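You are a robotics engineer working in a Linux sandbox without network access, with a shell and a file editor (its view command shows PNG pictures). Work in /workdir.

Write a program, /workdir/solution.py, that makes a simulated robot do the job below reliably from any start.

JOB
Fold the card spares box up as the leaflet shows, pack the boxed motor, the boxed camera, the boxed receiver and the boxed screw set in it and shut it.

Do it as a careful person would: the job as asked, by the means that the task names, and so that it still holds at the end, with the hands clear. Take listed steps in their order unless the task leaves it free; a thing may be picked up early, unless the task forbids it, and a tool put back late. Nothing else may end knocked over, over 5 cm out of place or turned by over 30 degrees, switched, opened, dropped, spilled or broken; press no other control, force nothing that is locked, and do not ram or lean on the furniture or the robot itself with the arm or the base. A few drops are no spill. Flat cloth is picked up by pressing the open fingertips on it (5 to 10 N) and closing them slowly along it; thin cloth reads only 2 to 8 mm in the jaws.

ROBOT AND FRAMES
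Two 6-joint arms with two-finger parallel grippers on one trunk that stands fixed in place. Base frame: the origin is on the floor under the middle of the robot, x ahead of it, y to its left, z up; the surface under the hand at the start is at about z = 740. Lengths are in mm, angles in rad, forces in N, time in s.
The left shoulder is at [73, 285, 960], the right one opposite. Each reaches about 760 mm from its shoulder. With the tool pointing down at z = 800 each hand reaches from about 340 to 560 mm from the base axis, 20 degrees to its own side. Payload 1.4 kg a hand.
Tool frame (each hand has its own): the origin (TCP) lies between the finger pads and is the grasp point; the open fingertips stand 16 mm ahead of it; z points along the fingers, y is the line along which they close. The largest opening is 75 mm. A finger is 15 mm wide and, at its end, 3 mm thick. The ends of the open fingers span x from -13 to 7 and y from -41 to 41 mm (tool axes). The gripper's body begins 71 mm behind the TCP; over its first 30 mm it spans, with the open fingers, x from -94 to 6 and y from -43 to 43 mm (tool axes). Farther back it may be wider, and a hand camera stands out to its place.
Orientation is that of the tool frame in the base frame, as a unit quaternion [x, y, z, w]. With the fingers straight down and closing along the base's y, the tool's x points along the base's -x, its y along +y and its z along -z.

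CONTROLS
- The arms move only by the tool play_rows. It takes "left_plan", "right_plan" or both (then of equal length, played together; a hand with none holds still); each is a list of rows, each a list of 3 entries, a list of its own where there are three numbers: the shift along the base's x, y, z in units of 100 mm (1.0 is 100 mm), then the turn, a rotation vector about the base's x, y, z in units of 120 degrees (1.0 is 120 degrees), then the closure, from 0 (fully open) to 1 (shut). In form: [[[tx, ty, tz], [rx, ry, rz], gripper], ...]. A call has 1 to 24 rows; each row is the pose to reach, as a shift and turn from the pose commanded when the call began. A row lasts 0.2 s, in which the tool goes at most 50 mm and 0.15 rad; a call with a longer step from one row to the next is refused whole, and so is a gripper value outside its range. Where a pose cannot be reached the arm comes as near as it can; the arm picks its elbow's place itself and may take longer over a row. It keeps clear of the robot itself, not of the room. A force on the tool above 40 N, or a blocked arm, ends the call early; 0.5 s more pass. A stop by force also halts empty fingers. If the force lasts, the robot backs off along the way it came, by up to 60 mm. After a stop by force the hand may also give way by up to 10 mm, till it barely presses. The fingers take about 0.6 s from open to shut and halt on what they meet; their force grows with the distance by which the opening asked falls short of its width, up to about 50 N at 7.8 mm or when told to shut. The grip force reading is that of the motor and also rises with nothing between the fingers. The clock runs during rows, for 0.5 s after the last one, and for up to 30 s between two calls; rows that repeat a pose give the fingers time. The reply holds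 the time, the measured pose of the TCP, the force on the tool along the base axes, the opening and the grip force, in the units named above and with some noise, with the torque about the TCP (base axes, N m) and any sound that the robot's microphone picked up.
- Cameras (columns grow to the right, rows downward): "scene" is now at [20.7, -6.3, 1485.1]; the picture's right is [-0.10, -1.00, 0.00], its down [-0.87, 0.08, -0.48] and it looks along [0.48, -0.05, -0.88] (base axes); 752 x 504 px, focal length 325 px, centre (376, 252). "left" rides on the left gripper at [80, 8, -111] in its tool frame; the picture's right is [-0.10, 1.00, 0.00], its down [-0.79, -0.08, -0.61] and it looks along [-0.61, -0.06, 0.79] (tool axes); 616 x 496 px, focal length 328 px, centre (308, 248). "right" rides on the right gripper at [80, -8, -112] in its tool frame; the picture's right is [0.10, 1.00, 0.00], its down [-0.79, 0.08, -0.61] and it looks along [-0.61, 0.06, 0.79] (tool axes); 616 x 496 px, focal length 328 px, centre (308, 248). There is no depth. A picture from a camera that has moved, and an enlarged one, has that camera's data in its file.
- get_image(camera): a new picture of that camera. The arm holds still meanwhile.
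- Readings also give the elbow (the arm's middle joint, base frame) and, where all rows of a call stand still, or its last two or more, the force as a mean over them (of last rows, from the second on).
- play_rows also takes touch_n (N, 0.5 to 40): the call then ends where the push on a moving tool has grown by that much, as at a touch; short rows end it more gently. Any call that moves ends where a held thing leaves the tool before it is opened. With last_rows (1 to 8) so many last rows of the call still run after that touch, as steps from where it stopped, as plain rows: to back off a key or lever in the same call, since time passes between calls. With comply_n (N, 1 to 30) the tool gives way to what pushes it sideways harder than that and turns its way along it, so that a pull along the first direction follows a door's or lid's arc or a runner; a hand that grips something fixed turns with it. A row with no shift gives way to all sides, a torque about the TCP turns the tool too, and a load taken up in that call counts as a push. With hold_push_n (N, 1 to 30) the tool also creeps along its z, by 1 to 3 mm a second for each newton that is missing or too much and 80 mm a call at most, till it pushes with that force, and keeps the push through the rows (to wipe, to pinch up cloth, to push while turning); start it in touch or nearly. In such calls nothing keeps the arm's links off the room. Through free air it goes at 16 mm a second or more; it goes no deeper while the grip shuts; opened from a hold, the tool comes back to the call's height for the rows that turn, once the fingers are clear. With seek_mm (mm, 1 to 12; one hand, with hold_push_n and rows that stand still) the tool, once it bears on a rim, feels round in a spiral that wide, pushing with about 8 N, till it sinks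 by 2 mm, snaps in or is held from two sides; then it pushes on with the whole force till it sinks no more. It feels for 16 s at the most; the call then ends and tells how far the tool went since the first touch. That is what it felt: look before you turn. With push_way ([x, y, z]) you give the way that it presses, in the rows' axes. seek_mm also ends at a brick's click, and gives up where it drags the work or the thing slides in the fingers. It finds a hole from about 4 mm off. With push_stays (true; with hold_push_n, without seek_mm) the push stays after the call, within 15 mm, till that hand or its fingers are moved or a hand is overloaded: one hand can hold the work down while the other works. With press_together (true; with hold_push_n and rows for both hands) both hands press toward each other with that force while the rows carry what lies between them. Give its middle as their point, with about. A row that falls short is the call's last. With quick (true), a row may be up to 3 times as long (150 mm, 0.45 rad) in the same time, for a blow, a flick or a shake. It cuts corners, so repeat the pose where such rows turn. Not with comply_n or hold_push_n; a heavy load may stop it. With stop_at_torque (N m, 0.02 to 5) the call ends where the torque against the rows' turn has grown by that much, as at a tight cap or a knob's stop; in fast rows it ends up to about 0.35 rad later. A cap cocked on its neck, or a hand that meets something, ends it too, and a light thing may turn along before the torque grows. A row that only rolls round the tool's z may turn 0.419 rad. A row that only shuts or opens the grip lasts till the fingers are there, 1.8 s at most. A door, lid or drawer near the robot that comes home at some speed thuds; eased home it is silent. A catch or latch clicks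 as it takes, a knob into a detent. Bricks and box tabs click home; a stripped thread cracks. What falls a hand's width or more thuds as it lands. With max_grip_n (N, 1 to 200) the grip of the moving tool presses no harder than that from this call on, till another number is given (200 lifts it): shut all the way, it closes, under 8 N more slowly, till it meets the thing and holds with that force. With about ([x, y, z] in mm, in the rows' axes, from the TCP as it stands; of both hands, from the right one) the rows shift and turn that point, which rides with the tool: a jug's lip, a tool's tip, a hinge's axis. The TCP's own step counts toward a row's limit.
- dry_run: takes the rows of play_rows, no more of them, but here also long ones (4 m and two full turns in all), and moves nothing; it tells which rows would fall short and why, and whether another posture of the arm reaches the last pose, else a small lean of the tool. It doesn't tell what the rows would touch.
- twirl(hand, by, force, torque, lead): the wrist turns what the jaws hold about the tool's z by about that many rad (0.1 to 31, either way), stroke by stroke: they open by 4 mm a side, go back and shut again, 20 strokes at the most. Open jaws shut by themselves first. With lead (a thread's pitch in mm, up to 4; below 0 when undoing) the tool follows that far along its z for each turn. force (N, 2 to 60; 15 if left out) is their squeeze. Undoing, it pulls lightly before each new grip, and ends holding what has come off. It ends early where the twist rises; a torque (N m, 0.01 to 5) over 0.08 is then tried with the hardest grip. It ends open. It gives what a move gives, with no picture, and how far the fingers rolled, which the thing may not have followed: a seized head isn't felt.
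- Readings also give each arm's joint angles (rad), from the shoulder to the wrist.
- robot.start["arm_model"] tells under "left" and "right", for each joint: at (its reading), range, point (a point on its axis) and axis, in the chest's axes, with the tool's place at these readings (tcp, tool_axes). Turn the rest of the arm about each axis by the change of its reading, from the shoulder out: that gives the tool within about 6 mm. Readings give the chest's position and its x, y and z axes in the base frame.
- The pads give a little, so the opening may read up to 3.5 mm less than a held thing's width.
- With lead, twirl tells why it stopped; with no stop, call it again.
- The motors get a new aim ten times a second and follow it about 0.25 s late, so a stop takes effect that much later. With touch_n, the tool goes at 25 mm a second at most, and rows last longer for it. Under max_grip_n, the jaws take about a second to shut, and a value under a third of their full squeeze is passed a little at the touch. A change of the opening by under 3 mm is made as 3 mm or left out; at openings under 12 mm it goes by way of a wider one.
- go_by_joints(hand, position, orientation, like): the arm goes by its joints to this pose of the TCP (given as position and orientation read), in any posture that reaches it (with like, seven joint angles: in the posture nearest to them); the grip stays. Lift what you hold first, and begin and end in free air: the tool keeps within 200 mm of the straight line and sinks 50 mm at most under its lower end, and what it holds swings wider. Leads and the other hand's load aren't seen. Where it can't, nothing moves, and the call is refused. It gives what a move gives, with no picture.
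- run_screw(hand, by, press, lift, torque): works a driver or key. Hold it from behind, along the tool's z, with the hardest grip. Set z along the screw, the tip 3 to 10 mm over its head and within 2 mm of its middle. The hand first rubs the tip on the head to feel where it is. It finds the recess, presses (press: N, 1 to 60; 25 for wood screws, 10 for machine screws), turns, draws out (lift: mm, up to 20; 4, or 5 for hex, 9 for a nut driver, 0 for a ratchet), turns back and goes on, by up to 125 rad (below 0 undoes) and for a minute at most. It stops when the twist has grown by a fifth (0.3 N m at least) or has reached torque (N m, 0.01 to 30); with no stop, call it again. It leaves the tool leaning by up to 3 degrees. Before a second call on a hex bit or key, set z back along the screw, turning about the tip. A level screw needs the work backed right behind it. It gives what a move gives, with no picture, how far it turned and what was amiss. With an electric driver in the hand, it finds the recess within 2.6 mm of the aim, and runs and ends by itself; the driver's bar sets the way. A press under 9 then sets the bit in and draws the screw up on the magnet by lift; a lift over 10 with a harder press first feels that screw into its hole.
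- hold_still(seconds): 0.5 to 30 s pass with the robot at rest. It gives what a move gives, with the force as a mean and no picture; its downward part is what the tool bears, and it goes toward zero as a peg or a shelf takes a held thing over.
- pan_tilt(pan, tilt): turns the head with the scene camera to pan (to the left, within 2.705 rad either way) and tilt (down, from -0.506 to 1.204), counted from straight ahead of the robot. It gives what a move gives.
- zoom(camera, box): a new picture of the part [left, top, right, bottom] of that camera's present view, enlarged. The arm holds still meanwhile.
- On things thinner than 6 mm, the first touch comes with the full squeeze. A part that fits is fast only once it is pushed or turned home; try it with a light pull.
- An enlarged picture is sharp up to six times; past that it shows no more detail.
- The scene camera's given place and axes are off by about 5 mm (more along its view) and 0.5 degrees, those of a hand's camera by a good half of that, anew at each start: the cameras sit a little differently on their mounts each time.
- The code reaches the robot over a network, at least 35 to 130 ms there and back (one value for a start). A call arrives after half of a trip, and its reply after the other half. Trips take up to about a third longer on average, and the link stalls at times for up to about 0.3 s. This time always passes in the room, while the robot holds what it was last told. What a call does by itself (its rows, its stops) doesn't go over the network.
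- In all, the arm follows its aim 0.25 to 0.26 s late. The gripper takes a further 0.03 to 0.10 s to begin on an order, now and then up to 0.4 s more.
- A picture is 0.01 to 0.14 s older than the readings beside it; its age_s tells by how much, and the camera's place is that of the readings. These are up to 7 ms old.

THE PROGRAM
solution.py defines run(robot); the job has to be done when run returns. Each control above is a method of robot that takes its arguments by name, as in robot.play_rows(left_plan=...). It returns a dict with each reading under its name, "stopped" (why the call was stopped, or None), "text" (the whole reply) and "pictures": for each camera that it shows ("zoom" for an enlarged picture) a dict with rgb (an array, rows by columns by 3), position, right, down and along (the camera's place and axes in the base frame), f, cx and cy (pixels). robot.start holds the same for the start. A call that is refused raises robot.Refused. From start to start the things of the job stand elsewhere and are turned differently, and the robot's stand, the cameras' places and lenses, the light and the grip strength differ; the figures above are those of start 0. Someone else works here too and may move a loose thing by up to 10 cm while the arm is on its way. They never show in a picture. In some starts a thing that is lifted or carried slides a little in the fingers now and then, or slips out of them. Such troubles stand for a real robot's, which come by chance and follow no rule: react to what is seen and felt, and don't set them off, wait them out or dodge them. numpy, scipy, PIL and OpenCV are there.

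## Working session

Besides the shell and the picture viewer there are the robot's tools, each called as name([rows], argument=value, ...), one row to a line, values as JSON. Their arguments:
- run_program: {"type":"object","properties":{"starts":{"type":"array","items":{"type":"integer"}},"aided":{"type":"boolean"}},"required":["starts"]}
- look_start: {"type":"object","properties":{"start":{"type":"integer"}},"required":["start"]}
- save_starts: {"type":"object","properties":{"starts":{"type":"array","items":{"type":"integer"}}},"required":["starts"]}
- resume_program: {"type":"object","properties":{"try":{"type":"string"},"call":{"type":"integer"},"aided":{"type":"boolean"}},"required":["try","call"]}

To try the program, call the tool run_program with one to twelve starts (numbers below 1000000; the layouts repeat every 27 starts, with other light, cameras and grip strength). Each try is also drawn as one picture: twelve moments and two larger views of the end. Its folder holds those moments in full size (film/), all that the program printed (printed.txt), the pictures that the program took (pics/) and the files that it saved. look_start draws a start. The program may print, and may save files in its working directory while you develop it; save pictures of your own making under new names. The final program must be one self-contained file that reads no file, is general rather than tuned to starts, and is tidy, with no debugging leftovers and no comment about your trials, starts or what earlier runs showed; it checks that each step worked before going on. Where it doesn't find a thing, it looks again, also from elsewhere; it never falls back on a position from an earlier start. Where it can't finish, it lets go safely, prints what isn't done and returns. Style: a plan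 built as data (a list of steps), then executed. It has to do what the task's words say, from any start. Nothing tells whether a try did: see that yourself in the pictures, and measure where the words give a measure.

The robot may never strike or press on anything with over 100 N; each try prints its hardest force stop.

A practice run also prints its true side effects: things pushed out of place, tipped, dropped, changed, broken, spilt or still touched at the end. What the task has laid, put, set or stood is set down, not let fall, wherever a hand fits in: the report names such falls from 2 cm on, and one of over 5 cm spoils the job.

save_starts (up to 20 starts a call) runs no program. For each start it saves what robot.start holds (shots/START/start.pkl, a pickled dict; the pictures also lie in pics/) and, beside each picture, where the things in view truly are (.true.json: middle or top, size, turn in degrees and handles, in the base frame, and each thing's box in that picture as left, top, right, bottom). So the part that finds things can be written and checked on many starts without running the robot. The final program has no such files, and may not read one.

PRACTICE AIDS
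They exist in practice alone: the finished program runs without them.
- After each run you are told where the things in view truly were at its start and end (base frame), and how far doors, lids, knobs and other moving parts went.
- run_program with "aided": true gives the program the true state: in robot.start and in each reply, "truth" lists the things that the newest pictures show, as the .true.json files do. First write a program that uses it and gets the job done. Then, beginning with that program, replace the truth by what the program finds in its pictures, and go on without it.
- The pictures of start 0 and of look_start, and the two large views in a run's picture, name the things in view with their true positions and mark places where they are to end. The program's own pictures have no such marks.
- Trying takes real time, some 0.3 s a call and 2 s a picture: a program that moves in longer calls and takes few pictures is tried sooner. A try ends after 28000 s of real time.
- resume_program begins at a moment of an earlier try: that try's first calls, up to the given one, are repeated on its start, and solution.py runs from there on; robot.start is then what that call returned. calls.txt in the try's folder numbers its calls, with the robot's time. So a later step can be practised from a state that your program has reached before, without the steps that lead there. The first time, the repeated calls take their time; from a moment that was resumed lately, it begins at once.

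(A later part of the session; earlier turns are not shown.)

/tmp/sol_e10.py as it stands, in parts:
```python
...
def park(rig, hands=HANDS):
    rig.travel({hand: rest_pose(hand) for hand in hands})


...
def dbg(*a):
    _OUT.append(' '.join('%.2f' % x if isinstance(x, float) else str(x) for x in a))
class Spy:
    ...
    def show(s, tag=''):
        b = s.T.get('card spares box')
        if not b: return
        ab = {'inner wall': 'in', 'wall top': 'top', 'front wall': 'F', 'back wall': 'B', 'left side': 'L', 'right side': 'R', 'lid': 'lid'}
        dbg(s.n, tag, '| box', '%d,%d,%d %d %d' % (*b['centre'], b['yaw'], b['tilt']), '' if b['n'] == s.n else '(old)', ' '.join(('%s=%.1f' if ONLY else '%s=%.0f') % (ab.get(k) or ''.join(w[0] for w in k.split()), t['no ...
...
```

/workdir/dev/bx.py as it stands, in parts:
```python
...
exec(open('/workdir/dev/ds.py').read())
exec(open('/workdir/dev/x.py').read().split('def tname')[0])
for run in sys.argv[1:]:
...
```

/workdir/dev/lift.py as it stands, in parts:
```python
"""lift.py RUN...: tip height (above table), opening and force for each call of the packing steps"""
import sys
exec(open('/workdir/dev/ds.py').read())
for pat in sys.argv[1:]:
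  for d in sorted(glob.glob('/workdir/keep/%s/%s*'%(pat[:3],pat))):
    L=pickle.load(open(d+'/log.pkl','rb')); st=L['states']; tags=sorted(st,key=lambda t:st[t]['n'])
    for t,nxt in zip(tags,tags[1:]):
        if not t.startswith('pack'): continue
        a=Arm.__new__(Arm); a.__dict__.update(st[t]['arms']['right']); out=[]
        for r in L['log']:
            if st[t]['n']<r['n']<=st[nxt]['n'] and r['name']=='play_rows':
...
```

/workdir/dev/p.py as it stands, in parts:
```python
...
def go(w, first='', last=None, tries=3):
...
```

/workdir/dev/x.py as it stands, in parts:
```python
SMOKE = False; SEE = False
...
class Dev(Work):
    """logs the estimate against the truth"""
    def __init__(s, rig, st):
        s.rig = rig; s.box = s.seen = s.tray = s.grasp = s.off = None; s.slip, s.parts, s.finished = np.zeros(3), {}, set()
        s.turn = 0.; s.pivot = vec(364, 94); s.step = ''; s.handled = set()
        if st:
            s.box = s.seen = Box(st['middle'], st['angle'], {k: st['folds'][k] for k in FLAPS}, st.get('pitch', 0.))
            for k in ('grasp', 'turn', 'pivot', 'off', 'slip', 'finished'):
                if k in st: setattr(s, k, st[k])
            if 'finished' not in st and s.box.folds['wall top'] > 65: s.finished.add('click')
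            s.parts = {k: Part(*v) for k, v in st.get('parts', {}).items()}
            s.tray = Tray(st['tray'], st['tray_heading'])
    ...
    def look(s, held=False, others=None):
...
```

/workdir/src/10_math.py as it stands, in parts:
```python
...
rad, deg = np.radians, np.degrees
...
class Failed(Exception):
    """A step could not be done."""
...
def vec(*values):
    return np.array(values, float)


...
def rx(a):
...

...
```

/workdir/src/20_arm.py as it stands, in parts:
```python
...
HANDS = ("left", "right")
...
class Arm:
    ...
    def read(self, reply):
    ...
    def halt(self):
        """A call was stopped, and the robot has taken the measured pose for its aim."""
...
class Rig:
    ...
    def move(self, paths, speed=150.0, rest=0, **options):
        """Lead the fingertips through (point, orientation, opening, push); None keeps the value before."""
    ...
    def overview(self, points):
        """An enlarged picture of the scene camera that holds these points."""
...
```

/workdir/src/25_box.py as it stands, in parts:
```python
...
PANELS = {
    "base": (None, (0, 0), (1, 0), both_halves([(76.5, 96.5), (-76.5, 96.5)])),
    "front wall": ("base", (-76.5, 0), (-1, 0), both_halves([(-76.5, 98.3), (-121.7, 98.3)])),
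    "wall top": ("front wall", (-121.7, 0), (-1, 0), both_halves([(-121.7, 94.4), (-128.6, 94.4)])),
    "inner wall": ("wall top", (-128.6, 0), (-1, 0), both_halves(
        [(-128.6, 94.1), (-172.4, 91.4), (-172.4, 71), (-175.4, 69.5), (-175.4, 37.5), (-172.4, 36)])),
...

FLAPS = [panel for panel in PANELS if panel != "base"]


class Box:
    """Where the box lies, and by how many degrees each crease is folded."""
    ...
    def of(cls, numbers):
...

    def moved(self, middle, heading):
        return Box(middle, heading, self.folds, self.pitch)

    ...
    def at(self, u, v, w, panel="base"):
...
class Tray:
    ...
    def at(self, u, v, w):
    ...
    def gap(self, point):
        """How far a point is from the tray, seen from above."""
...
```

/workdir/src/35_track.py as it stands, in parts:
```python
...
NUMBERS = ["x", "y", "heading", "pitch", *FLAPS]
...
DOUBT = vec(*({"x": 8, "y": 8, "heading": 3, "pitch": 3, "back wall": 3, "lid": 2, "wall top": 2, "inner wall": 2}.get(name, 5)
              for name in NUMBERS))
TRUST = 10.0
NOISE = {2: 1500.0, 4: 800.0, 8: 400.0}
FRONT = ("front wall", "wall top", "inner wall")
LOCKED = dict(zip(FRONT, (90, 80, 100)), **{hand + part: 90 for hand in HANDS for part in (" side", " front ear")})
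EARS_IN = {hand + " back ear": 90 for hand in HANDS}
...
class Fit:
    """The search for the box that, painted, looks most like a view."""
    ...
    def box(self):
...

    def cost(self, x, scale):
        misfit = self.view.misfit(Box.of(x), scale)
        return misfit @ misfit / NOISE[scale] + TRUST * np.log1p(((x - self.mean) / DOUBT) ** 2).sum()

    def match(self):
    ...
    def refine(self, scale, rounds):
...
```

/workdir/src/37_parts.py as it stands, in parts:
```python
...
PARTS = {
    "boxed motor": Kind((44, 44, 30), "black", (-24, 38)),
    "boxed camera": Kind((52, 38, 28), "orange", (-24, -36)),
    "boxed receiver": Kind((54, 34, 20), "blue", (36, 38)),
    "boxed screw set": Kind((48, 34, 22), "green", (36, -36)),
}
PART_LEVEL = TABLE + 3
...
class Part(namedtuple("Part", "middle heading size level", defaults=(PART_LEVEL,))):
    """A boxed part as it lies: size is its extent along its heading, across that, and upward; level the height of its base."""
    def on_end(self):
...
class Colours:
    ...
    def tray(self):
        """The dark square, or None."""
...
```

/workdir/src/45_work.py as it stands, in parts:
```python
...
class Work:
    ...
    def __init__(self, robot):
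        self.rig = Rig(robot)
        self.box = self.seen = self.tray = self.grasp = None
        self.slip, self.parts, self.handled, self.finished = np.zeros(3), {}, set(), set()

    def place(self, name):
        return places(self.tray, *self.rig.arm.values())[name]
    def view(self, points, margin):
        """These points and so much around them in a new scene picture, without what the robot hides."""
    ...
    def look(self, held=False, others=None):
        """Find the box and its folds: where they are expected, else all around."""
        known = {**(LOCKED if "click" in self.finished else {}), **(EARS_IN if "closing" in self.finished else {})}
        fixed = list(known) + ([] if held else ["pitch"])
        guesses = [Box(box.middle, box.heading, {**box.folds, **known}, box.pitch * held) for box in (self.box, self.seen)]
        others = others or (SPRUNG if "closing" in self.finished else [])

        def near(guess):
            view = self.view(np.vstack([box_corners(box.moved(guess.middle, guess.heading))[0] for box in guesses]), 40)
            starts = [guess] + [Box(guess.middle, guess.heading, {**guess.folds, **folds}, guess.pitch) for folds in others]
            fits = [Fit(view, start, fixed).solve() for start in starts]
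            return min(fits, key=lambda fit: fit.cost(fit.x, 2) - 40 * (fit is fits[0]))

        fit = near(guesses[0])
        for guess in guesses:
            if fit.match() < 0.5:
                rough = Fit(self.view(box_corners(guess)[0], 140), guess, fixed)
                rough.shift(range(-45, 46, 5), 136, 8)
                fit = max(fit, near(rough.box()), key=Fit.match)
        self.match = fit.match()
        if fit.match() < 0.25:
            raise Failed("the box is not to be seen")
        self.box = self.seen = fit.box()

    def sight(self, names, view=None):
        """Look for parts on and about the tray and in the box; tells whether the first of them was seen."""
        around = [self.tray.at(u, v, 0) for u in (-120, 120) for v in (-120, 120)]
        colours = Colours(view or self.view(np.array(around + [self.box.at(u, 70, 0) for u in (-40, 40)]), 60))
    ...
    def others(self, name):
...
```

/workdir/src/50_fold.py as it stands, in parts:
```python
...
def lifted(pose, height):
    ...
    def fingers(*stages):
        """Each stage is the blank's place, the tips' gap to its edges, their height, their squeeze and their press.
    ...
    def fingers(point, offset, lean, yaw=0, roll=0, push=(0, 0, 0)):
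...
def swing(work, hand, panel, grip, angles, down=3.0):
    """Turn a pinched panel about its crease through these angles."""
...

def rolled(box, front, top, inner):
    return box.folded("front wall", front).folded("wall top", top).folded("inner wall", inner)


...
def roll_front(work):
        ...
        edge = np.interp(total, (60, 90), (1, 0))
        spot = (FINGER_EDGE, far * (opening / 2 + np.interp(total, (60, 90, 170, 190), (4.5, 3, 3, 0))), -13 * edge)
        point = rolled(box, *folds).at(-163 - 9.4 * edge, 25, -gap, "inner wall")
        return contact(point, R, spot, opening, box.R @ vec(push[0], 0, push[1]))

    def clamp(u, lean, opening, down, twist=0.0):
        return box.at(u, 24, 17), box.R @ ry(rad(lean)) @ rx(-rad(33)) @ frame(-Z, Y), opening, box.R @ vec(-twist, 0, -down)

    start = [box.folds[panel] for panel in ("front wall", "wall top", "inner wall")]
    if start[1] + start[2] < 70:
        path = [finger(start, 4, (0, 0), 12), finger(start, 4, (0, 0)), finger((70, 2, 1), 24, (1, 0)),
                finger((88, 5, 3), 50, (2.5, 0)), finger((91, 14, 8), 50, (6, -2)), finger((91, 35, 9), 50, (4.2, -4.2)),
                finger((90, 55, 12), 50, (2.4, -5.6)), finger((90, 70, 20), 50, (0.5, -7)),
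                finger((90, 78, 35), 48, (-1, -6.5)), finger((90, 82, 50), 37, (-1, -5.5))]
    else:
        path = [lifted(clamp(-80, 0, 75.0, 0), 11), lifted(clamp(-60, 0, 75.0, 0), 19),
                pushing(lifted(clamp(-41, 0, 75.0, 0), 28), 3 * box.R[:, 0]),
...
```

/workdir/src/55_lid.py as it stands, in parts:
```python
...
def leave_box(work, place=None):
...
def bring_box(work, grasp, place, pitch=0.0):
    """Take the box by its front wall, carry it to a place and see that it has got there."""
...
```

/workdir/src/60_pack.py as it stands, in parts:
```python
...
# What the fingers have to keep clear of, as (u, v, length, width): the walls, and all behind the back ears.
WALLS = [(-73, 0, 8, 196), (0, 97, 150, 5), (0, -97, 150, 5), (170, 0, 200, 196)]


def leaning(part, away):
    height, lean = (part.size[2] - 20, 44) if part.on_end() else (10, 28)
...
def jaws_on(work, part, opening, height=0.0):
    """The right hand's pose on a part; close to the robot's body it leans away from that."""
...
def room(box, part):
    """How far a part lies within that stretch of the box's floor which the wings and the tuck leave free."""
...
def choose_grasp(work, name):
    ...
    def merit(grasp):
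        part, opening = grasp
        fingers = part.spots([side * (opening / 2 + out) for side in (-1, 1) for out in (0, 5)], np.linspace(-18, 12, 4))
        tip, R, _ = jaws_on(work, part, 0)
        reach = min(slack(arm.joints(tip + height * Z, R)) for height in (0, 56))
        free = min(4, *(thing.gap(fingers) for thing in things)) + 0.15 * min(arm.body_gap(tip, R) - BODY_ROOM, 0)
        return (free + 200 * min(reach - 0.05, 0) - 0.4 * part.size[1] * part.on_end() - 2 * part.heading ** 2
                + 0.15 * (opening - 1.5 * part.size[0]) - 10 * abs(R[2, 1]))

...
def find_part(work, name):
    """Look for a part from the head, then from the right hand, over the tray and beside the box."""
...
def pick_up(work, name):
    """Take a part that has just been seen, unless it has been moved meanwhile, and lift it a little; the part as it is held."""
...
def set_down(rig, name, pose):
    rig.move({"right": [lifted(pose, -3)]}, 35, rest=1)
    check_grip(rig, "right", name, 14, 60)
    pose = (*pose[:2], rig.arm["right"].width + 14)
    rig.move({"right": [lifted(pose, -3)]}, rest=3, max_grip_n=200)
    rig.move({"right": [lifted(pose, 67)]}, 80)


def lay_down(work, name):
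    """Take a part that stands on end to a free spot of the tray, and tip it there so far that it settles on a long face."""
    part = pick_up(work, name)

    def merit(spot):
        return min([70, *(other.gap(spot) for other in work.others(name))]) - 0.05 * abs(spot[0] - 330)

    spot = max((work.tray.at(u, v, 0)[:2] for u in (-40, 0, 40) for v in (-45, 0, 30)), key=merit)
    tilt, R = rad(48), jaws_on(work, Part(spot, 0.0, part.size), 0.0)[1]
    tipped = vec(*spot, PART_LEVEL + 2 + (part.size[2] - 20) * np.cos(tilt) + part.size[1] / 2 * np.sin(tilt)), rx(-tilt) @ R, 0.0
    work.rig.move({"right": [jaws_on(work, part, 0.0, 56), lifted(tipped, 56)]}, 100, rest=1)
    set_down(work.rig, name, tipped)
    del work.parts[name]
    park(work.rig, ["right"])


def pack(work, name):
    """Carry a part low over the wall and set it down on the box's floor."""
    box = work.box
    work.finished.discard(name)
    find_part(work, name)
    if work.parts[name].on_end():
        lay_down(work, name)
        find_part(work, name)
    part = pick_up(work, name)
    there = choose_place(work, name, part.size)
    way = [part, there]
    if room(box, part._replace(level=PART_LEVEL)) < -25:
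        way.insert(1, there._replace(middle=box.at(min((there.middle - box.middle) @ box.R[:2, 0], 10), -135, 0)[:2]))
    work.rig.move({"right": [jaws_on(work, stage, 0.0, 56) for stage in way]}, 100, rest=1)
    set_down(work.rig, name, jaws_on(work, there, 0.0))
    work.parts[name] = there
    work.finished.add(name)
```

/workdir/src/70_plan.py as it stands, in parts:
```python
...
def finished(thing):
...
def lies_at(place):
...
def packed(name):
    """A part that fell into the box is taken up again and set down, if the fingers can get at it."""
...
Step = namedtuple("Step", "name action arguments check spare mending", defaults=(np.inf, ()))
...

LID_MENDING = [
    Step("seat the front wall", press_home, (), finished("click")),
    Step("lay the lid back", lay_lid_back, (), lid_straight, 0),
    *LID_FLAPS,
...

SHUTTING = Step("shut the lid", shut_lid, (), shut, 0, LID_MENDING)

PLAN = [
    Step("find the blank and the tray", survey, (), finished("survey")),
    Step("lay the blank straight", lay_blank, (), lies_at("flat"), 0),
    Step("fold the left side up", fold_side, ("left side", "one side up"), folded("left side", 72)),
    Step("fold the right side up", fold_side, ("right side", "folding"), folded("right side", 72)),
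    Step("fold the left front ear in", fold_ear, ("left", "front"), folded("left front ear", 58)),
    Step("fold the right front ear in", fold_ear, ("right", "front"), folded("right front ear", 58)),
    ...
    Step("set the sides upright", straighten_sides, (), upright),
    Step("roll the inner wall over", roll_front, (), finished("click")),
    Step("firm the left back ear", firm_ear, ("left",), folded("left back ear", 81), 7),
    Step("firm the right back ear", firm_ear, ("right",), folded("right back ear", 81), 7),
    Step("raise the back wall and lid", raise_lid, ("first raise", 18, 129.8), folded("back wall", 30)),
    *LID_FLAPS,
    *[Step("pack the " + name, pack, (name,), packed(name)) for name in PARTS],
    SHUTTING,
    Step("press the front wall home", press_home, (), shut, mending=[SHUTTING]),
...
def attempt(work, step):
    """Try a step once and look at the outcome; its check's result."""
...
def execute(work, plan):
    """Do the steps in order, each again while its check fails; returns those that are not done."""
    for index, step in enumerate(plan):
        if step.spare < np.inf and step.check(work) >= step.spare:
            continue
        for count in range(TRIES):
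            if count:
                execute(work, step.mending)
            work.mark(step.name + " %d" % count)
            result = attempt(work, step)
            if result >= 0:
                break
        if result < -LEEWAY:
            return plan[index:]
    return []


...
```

```bash
cd /workdir; export OMP_NUM_THREADS=1 OPENBLAS_NUM_THREADS=1; python3 - <<'EOF'
import re
def sub(f, a, b, n=1):
    s = open(f).read(); assert s.count(a) == n, (f, a, s.count(a)); open(f, 'w').write(s.replace(a, b))
T='src/35_track.py'
sub(T, 'LOCKED = dict(zip(FRONT, (90, 80, 100)),', 'LOCKED = dict(zip(FRONT, (90, 88, 92)),')
sub(T, '''    def cost(self, x, scale):
        misfit = self.view.misfit(Box.of(x), scale)
        return misfit @ misfit / NOISE[scale] + TRUST * np.log1p(((x - self.mean) / DOUBT) ** 2).sum()
''', '''    def unlikeness(self, x, scale):
        misfit = self.view.misfit(Box.of(x), scale)
        return misfit @ misfit / NOISE[scale]

    def cost(self, x, scale):
        return self.unlikeness(x, scale) + TRUST * np.log1p(((x - self.mean) / DOUBT) ** 2).sum()
''')
s=open(T).read().rstrip('\n')
open(T,'w').write(s+'''

    def front_sprung(self):
        """Whether the view is clearly more like this box with its front wall unrolled."""
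        loose = Fit(self.view, self.box().rolled(45, 50, 60), [name for name in NUMBERS if name not in FRONT])
        loose.swing(FRONT, [(front, 50, inner) for front in range(30, 70, 6) for inner in (55, 65, 75)], 4)
        loose.refine(2, 2)
        return loose.unlikeness(loose.x, 2) < self.unlikeness(self.x, 2) - 100
''')
sub(T, 'FRONT = ("front wall", "wall top", "inner wall")\n', '')
B='src/25_box.py'
sub(B, 'FLAPS = [panel for panel in PANELS if panel != "base"]\n', 'FLAPS = [panel for panel in PANELS if panel != "base"]\nFRONT = ("front wall", "wall top", "inner wall")\n')
sub(B, '''    def moved(self, middle, heading):''', '''    def rolled(self, *angles):
        """The box with the three creases of its front at these angles."""
        return Box(self.middle, self.heading, {**self.folds, **dict(zip(FRONT, angles))}, self.pitch)

    def moved(self, middle, heading):''')
F='src/50_fold.py'
s=open(F).read()
print(re.search(r'def rolled.*?\n\n\n', s, re.S).group(0))
s=re.sub(r'def rolled.*?\n\n\n', '', s, count=1, flags=re.S)
s=s.replace('rolled(box, ', 'box.rolled(').replace('start = [box.folds[panel] for panel in ("front wall", "wall top", "inner wall")]','start = [box.folds[panel] for panel in FRONT]')
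open(F,'w').write(s)
W='src/45_work.py'
sub(W, '''        self.slip, self.parts, self.handled, self.finished = np.zeros(3), {}, set(), set()
''', '''        self.slip, self.parts, self.handled, self.finished = np.zeros(3), {}, set(), set()
        self.spoilt = False
''')
sub(W, '''        self.box = self.seen = fit.box()
''', '''        self.box = self.seen = fit.box()
        self.spoilt = "click" in self.finished and fit.front_sprung()
        if self.spoilt:
            raise Failed("the front wall has sprung open")
''')
sub('dev/x.py', "s.handled = set()", "s.handled = set(); s.spoilt = False")
P='src/60_pack.py'
sub(P, '''(170, 0, 200, 196)]
''', '''(170, 0, 200, 196)]
# A part that is carried this high still clears the walls when it has slid in the fingers.
CARRY = 70.0
''')
sub(P, 'for height in (0, 56))', 'for height in (0, CARRY))')
sub(P, '''    rig.move({"right": [lifted(pose, -3)]}, rest=3, max_grip_n=200)
    rig.move({"right": [lifted(pose, 67)]}, 80)''', '''    rig.move({"right": [lifted(pose, -3)]}, rest=3)
    rig.move({"right": [lifted(pose, CARRY)]}, 80, max_grip_n=200)''')
s=open(P).read()
a=s.index('def lay_down'); b=s.index('def pack(')
s=s[:a]+'''def lay_down(work, name):
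    """Take a part to a free spot of the tray; one that stands on end is tipped so far that it settles on a long face."""
    part = pick_up(work, name)

    def merit(spot):
        return min([70, *(other.gap(spot) for other in work.others(name))]) - 0.05 * abs(spot[0] - 330)

    spot = max((work.tray.at(u, v, 0)[:2] for u in (-40, 0, 40) for v in (-45, 0, 30)), key=merit)
    pose, tilt = jaws_on(work, Part(spot, 0.0, part.size), 0.0), rad(48)
    if part.on_end():
        level = PART_LEVEL + 2 + (part.size[2] - 20) * np.cos(tilt) + part.size[1] / 2 * np.sin(tilt)
        pose = vec(*spot, level), rx(-tilt) @ pose[1], 0.0
    work.rig.move({"right": [jaws_on(work, part, 0.0, CARRY), lifted(pose, CARRY)]}, 100, rest=1)
    set_down(work.rig, name, pose)
    del work.parts[name]
    park(work.rig, ["right"])


def outside(box, part):
    return room(box, part._replace(level=PART_LEVEL)) < -25


def fetch_box(work, name):
    """Bring back a box that has been pushed away; a part that lies loose on the table goes on the tray first."""
    find_part(work, name)
    part = work.parts[name]
    if outside(work.box, part) and work.tray.gap(vec(*part.middle, 0)) > 0:
        lay_down(work, name)
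        work.look()
    bring_box(work, (-60, 56, 37), "packing")
    leave_box(work)


'''+s[b:]
s=s.replace('if room(box, part._replace(level=PART_LEVEL)) < -25:\n        way','if outside(box, part):\n        way').replace('jaws_on(work, stage, 0.0, 56)','jaws_on(work, stage, 0.0, CARRY)').replace('Carry a part low over the wall','Carry a part over the wall')
open(P,'w').write(s)
L='src/70_plan.py'
sub(L, '''LID_MENDING = [
    Step("seat the front wall", press_home, (), finished("click")),
''', '''SEATING = Step("seat the front wall", press_home, (), finished("click"))

LID_MENDING = [
    SEATING,
''')
sub(L, '''SHUTTING = Step("shut the lid", shut_lid, (), shut, 0, LID_MENDING)
''', '''SHUTTING = Step("shut the lid", shut_lid, (), shut, 0, LID_MENDING)


def packing(name):
    fetching = Step("set the box in place for the " + name, fetch_box, (name,), lies_at("packing"), -5)
    return [fetching, Step("pack the " + name, pack, (name,), packed(name), mending=[fetching])]

''')
sub(L, '''    Step("roll the inner wall over", roll_front, (), finished("click")),
''', '''    Step("roll the inner wall over", roll_front, (), finished("click")),
    SEATING,
''')
sub(L, '''    *[Step("pack the " + name, pack, (name,), packed(name)) for name in PARTS],
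''', '''    *(step for name in PARTS for step in packing(name)),
''')
sub(L, 'result = attempt(work, step)', 'result = -np.inf if work.spoilt else attempt(work, step)')
EOF
grep -n "rolled" src/*.py dev/x.py dev/p.py dev/smoke.py | cut -c1-150
cat > dev/e13.py <<'EOF'
SEE = []
def experiment(rig, st):
    w = Dev(rig, st)
    if not SMOKE:
        for h in HANDS: rig.arm[h].read(SPY.start); rig.arm[h].halt()
        arm = rig.arm['right']; arm.opening = 0.0; tip, R = arm.pose()
        rig.look('right'); rig.overview([tip + vec(x, y, -60) for x in (-120, 120) for y in (-120, 120)])
        dbg('tip', tip, 'width', arm.width, 'force', arm.force, 'motor', SPY.T.get('boxed motor'), 'off', w.off); SPY.show('hang')
        set_down(rig, 'boxed motor', (tip - 57 * Z, R, 0.0)); park(rig); park(rig)
        w.handled.add('boxed motor'); w.look()
    go(w, 'set the box in place for the boxed motor')
EOF
LAY="232" dev/go dev/e13.py 085_start232 'pack the boxed motor 0' 2>&1 | tail
```

```text
def rolled(box, front, top, inner):
    return box.folded("front wall", front).folded("wall top", top).folded("inner wall", inner)



src/25_box.py:63:    def rolled(self, *angles):
src/35_track.py:206:        """Whether the view is clearly more like this box with its front wall unrolled."""
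src/35_track.py:207:        loose = Fit(self.view, self.box().rolled(45, 50, 60), [name for name in NUMBERS if name not in FRONT])
src/50_fold.py:341:        point = box.rolled(*folds).at(*spot, 0, "inner wall")
src/50_fold.py:373:    work.box = box.rolled(50, 1, 1)
src/50_fold.py:405:        point = box.rolled(*folds).at(-163 - 9.4 * edge, 25, -gap, "inner wall")
src/50_fold.py:432:    check_grip(rig, "left", "rolled wall", 7.0, 26.0)
src/50_fold.py:453:    work.box = box.rolled(90, 80, 100) if locked else box.rolled(50, 54, 58)
resume 085_start232 347
hands shut_lid 232:14 (1) finger/body
hands aim shut_lid 232:4 (1) finger/finger
lag right press_home 232:-105 (1) turn 18 j1 7
smoke done 473 calls 1170 rows
```

resume_program(try="084_start232", call=356, aided=true)

```text
start 232: the program ran to its end; ended at 1306 s after 146 calls; force stops 0; side effects: none; picture: runs/086_start232/film.png
truly, at the start (base frame, mm): card spares box middle [453.0, 171.0, 741.0], turned -73.0 degrees; boxed motor middle [362.0, -69.0, 759.0], turned -96.0 degrees; card spares box inside top [454.0, 171.0, 743.0], turned -73.0 degrees; boxed camera middle [359.0, -158.0, 758.0], turned -89.0 degrees; boxed receiver middle [454.0, -74.0, 754.0], turned -96.0 degrees; boxed screw set middle [450.0, -164.0, 755.0], turned -89.0 degrees; card spares box inner wall middle [309.0, 127.0, 741.0], turned to 0.0 degrees (shut 90.0, open 0.0); card spares box wall top middle [333.0, 134.0, 741.0], turned to -0.0 degrees (shut 90.0, open 0.0); card spares box front wall middle [358.0, 142.0, 741.0], turned to -0.0 degrees (shut 90.0, open 0.0); order tray middle [406.0, -116.0, 745.0], turned -92.0 degrees; card spares box left front ear middle [321.0, 255.0, 741.0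], turned to -0.0 degrees (shut 90.0, open 0.0); card spares box right front ear middle [390.0, 27.0, 741.0], turned to -0.0 degrees (shut 90.0, open 0.0); card spares box left side middle [418.0, 285.0, 741.0], turned to 0.0 degrees (shut 90.0, open 0.0); card spares box right side middle [487.0, 57.0, 741.0], turned to 0.0 degrees (shut 90.0, open 0.0); card spares box back wall middle [548.0, 199.0, 741.0], turned to -0.0 degrees (shut 90.0, open 0.0); card spares box left back ear middle [512.0, 313.0, 741.0], turned to 0.0 degrees (shut 90.0, open 0.0)
truly, at the end (base frame, mm): card spares box middle [365.0, 144.0, 741.0], turned -80.0 degrees; boxed motor middle [338.0, 178.0, 758.0], turned -82.0 degrees; card spares box inside top [367.0, 145.0, 743.0], turned -80.0 degrees; boxed camera middle [350.0, 105.0, 757.0], turned -80.0 degrees; boxed receiver middle [398.0, 189.0, 753.0], turned -80.0 degrees; boxed screw set middle [408.0, 116.0, 754.0], turned -79.0 degrees; card spares box left side middle [348.0, 239.0, 764.0], turned to 89.9 degrees (shut 90.0, open 0.0); card spares box left front ear middle [281.0, 198.0, 764.0], turned to 89.6 degrees (shut 90.0, open 0.0); card spares box left back ear middle [425.0, 228.0, 764.0], turned to 89.4 degrees (shut 90.0, open 0.0); card spares box wall top middle [293.0, 131.0, 786.0], turned to 95.0 degrees (shut 90.0, open 0.0); card spares box lid middle [372.0, 146.0, 783.0], turned to 95.3 degrees (shut 90.0, open 0.0); card spares box inner wall middle [296.0, 132.0, 764.0], turned to 85.5 degrees (shut 90.0, open 0.0); card spares box front wall middle [290.0, 131.0, 764.0], turned to 89.4 degrees (shut 90.0, open 0.0); card spares box lid flap middle [301.0, 133.0, 762.0], turned to 82.6 degrees (shut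 90.0, open 0.0); card spares box back wall middle [442.0, 158.0, 764.0], turned to 87.4 degrees (shut 90.0, open 0.0); card spares box right front ear middle [305.0, 65.0, 764.0], turned to 89.6 degrees (shut 90.0, open 0.0)
truly, parts that move: card spares box inner wall turns from 90 (shut) to 0 (open) degrees: 0 at the start, 0 to 108.6 on the way, 85.5 at the end; card spares box wall top turns from 90 (shut) to 0 (open) degrees: -0 at the start, -0 to 97.7 on the way, 95 at the end; card spares box front wall turns from 90 (shut) to 0 (open) degrees: -0 at the start, -0 to 97.4 on the way, 89.4 at the end; card spares box left front ear turns from 90 (shut) to 0 (open) degrees: -0 at the start, -20.5 to 140.8 on the way, 89.6 at the end; card spares box right front ear turns from 90 (shut) to 0 (open) degrees: -0 at the start, -25.9 to 157.2 on the way, 89.6 at the end; card spares box left side turns from 90 (shut) to 0 (open) degrees: 0 at the start, 0 to 145 on the way, 89.9 at the end; card spares box right side turns from 90 (shut) to 0 (open) degrees: 0 at the start, 0 to 146.9 on the way, 89.8 at the end; card spares box back wall turns from 90 (shut) to 0 (open) degrees: -0 at the start, -0 to 90.6 on the way, 87.4 at the end
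```

```bash
cd /workdir; export OMP_NUM_THREADS=1 OPENBLAS_NUM_THREADS=1; mkdir -p keep/086; cp -r runs/086_* keep/086/; head -c 900 runs/086_start232/out.txt; echo; dev/oo 086 "LOOK" 170 | head -40; python3 dev/lift.py 086; ls runs/086_start232/pics | grep png | head -20 | tr '\n' ' '
```

```text
tip [333.2 179.3 811.6] width 42.50 force [-1.9 -5.4  0.4] motor {'name': 'boxed motor', 'centre': [334.0, 167.0, 793.0], 'size': [44.0, 44.0, 30.0], 'yaw': -106.0, 'tilt': 10, 'foot_top_z': [774.0, 812.0], 'n': 349} off [ 0. 10.]
349 hang | box 422,264,741 -126 0  B=42 F=90 in=102 lfe=90 rbe=91 rfe=90 rlw=88 R=90 top=77
359 LOOK 426,279,-36 m0.86** err -0,0,0.1 F=90 top=77 in=102 B=42 lid=1 tk=55 L=90 lfe=90 lbe=91 lw=88 R=90 rfe=90 rbe=91 rw=86
MARK set the box in place for the boxed motor 0 call 359
   sight boxed motor True  uv [ -15.6 -127.8] hd 112 size (44, 44, 30) err [-1.4  0.1] 0 z 755 tilt 0
373 LOOK 426,279,-36 m0.86 err -0,0,0.1 F=90 top=77 in=102 B=42 lid=1 tk=55 L=90 lfe=90 lbe=91 lw=88 R=90 rfe=90 rbe=91 rw=86
381 HELD 344,138,-15 m0.86 err 0,0,-0.1 p0/0 F=90 top=77 in=103 B=41 lid=1 tk=55 L=90 lfe=90 lbe=91 lw=88 R=90 rfe=90 rbe=91 rw=86
386 LOOK 345,143,-14 m0.80 err -1
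359 LOOK 426,279,-36 m0.86** err -0,0,0.1 F=90 top=77 in=102 B=42 lid=1 tk=55 L=90 lfe=90 lbe=91 lw=88 R=90 rfe=90 rbe=91 rw=86
M set the box in place for the boxed motor 0
 sight boxed motor True uv [ -15.6 -127.8] hd 112 size (44, 44, 30) err [-1.4 0.1] 0 z 755 tilt 0
373 LOOK 426,279,-36 m0.86 err -0,0,0.1 
381 HELD 344,138,-15 m0.86 err 0,0,-0.1 p0/0 
386 LOOK 345,143,-14 m0.80 err -1,0,-0.2 tk=52 
M pack the boxed motor 0
 sight boxed motor True uv [ 80.4 -209.2] hd -75 size (44, 44, 30) err [-0.3 -0.6] 1 z 759 tilt 0
400 LOOK 345,142,-13 m0.79 err -1,-0,0.1 
 sight boxed motor True 1.53 uv [-21. 39.2] hd -2 size (44, 44, 30) err [0.6 0.1] -1 z 758 tilt 0
M pack the boxed camera 0
 sight boxed camera True uv [ 86.4 -280.5] hd 15 size (38, 52, 28) err [-0.6 -1.4] -1 z 758 tilt 0
415 LOOK 345,142,-13 m0.79 err -1,-0,0.1 
 sight boxed camera True 1.35 uv [-22.9 -35. ] hd -1 size (38, 52, 28) err [-0.9 0.6] -2 z 757 tilt 0
M pack the boxed receiver 0
 sight boxed receiver True uv [ 158.7 -174.8] hd 8 size (34, 54, 20) err [ 0.9 -1.2] -1 z 754 tilt 0
430 LOOK 345,142,-13 m0.79 err -1,-0,0.1 
 sight boxed receiver True 1.48 uv [39.4 39.7] hd -1 size (34, 54, 20) err [0.2 0.4] -1 z 753 tilt 0
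M pack the boxed screw set 0
 sight boxed screw set True uv [ 177.8 -263.5] hd 15 size (34, 48, 22) err [ 1.1 -1.9] -1 z 755 tilt 0
445 LOOK 345,142,-13 m0.79 err -1,-1,0.2 rbe=87 
 sight boxed screw set True 1.52 uv [ 36.8 -35.2] hd 3 size (34, 48, 22) err [-0.7 -0.3] 2 z 754 tilt 0
M shut the lid 0
453 HELD 370,155,7 m0.88 err 0,0,0.2 p-0/0 in=104(92!) tk=55 
462 HELD 368,154,9 m0.79 err 0,-0,0.1 p2/0 B=86 lid=29(35!) rbe=90 
M leant
469 HELD 366,154,9 m0.79 err -1,-1,-0.1 p0/0 B=90 lid=57 tk=66(52!) 
M low
484 LOOK 365,153,10 m0.94 err -0,0,0.1 B=87 lid=95 tk=84 
M press the front wall home 0
492 LOOK 365,153,10 m0.98 err 0,0,0.0 top=95 in=86 
LEFT []
M end
start232 motor 0 0 52/68/2 12/68/1 11/43/3 19/43/-2 85/43/-1 12/43/2 10/57/1 75/57/-1
start232 camera  0 52/62/1 13/62/1 13/37/4 19/37/-2 84/37/0 13/37/2 13/51/2 78/51/-1
start232 receive 0 55/58/2 13/58/1 13/33/4 16/33/-2 86/33/-1 14/33/2 14/47/1 74/47/-2
start232 screw s 0 54/58/2 13/58/2 12/33/5 17/33/-3 83/33/-0 11/33/2 11/47/1 77/47/-1
409_right.png 410_zoom.png 418_zoom.png 419_zoom.png 420_zoom.png 421_zoom.png 425_right.png 435_zoom.png 443_zoom.png 448_zoom.png 449_zoom.png 454_right.png 463_zoom.png 464_zoom.png 465_zoom.png 469_right.png 479_zoom.png 480_zoom.png 481_zoom.png 485_right.png 
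```

```bash
cd /workdir; python3 dev/m.py 086 3 600 409 410 421 435 448 f11
rm -rf keep/src_086; cp -r src keep/src_086
```

```text
/workdir/runs/086_start232 6 (1800, 750)
```

View /workdir/pics/m.png

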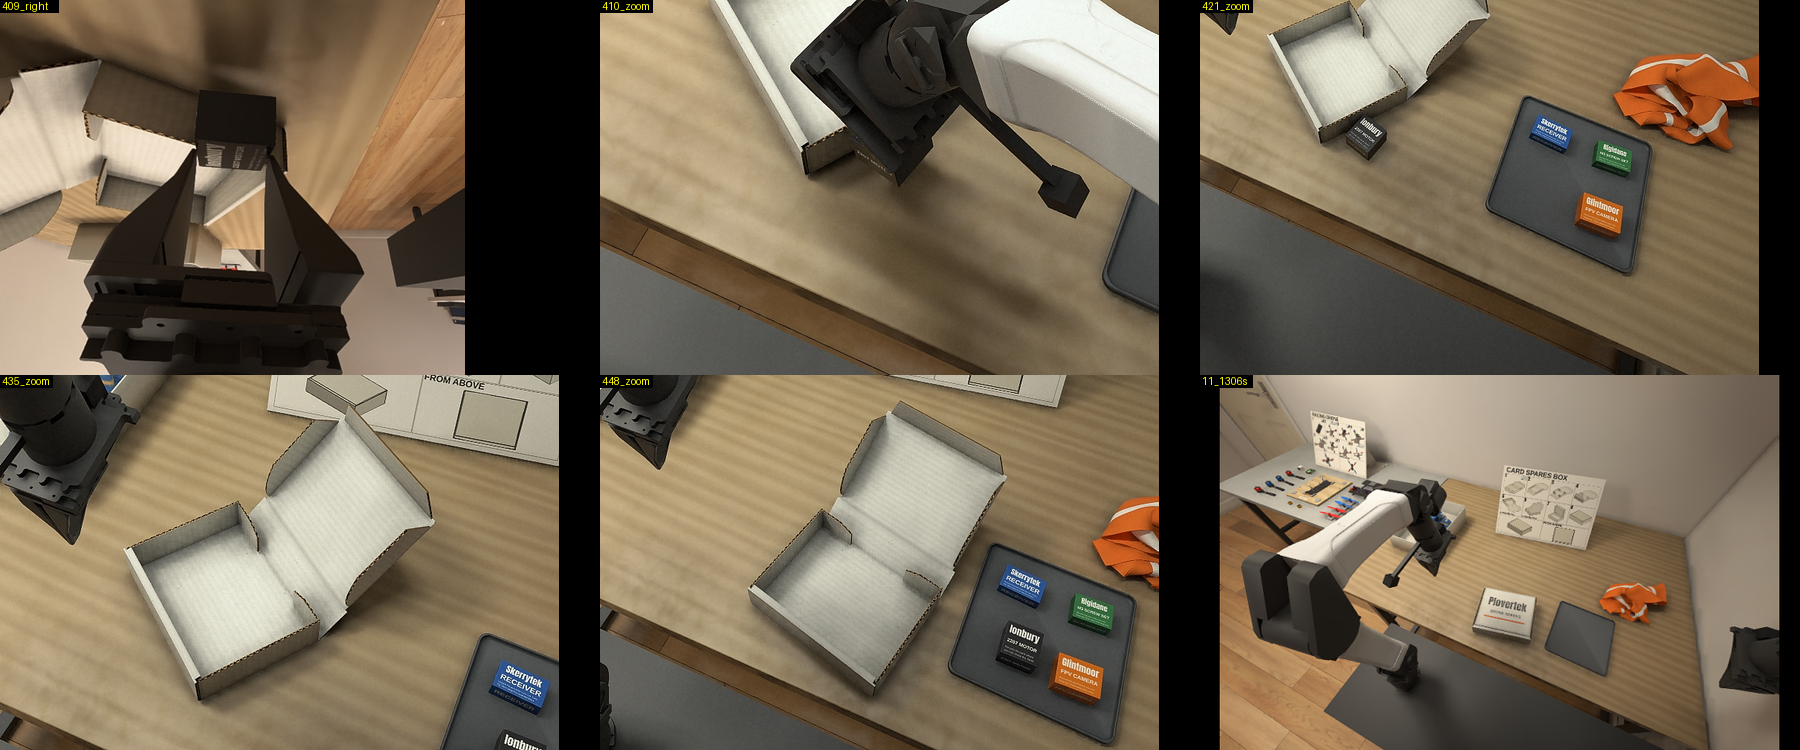

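```bash
cd /workdir; export OMP_NUM_THREADS=1 OPENBLAS_NUM_THREADS=1; cat > dev/e3.py <<'EOF'
SEE = ['seat']
def experiment(rig, st):
    go(Dev(rig, st))
EOF
LAY="0" dev/go dev/e3.py >/dev/null 2>&1; (python3 dev/smoke.py 0 1 2 3 4 5 6 7 8 9 10 11 12 13 > /tmp/s1.txt 2>&1 & python3 dev/smoke.py 14 15 16 17 18 19 20 21 22 23 24 25 26 > /tmp/s2.txt 2>&1; wait); grep -h "press_home\|pack\|smoke\|Error" /tmp/s1.txt /tmp/s2.txt | cut -c1-200
```

```text
hands aim press_home 9:6 8:9 13:10 5:10 0:10 2:10 (9) body/finger
lag right press_home 13:-130 8:-129 5:-126 9:-124 4:-123 3:-121 (13) turn 22 j3 9
smoke done 428 calls 4404 rows
hands aim press_home 14:6 21:14 26:15 23:15 (4) body/finger
lag right press_home 21:-129 16:-124 22:-124 19:-120 14:-118 18:-118 (12) turn 22 j1 8
smoke done 428 calls 4385 rows
```

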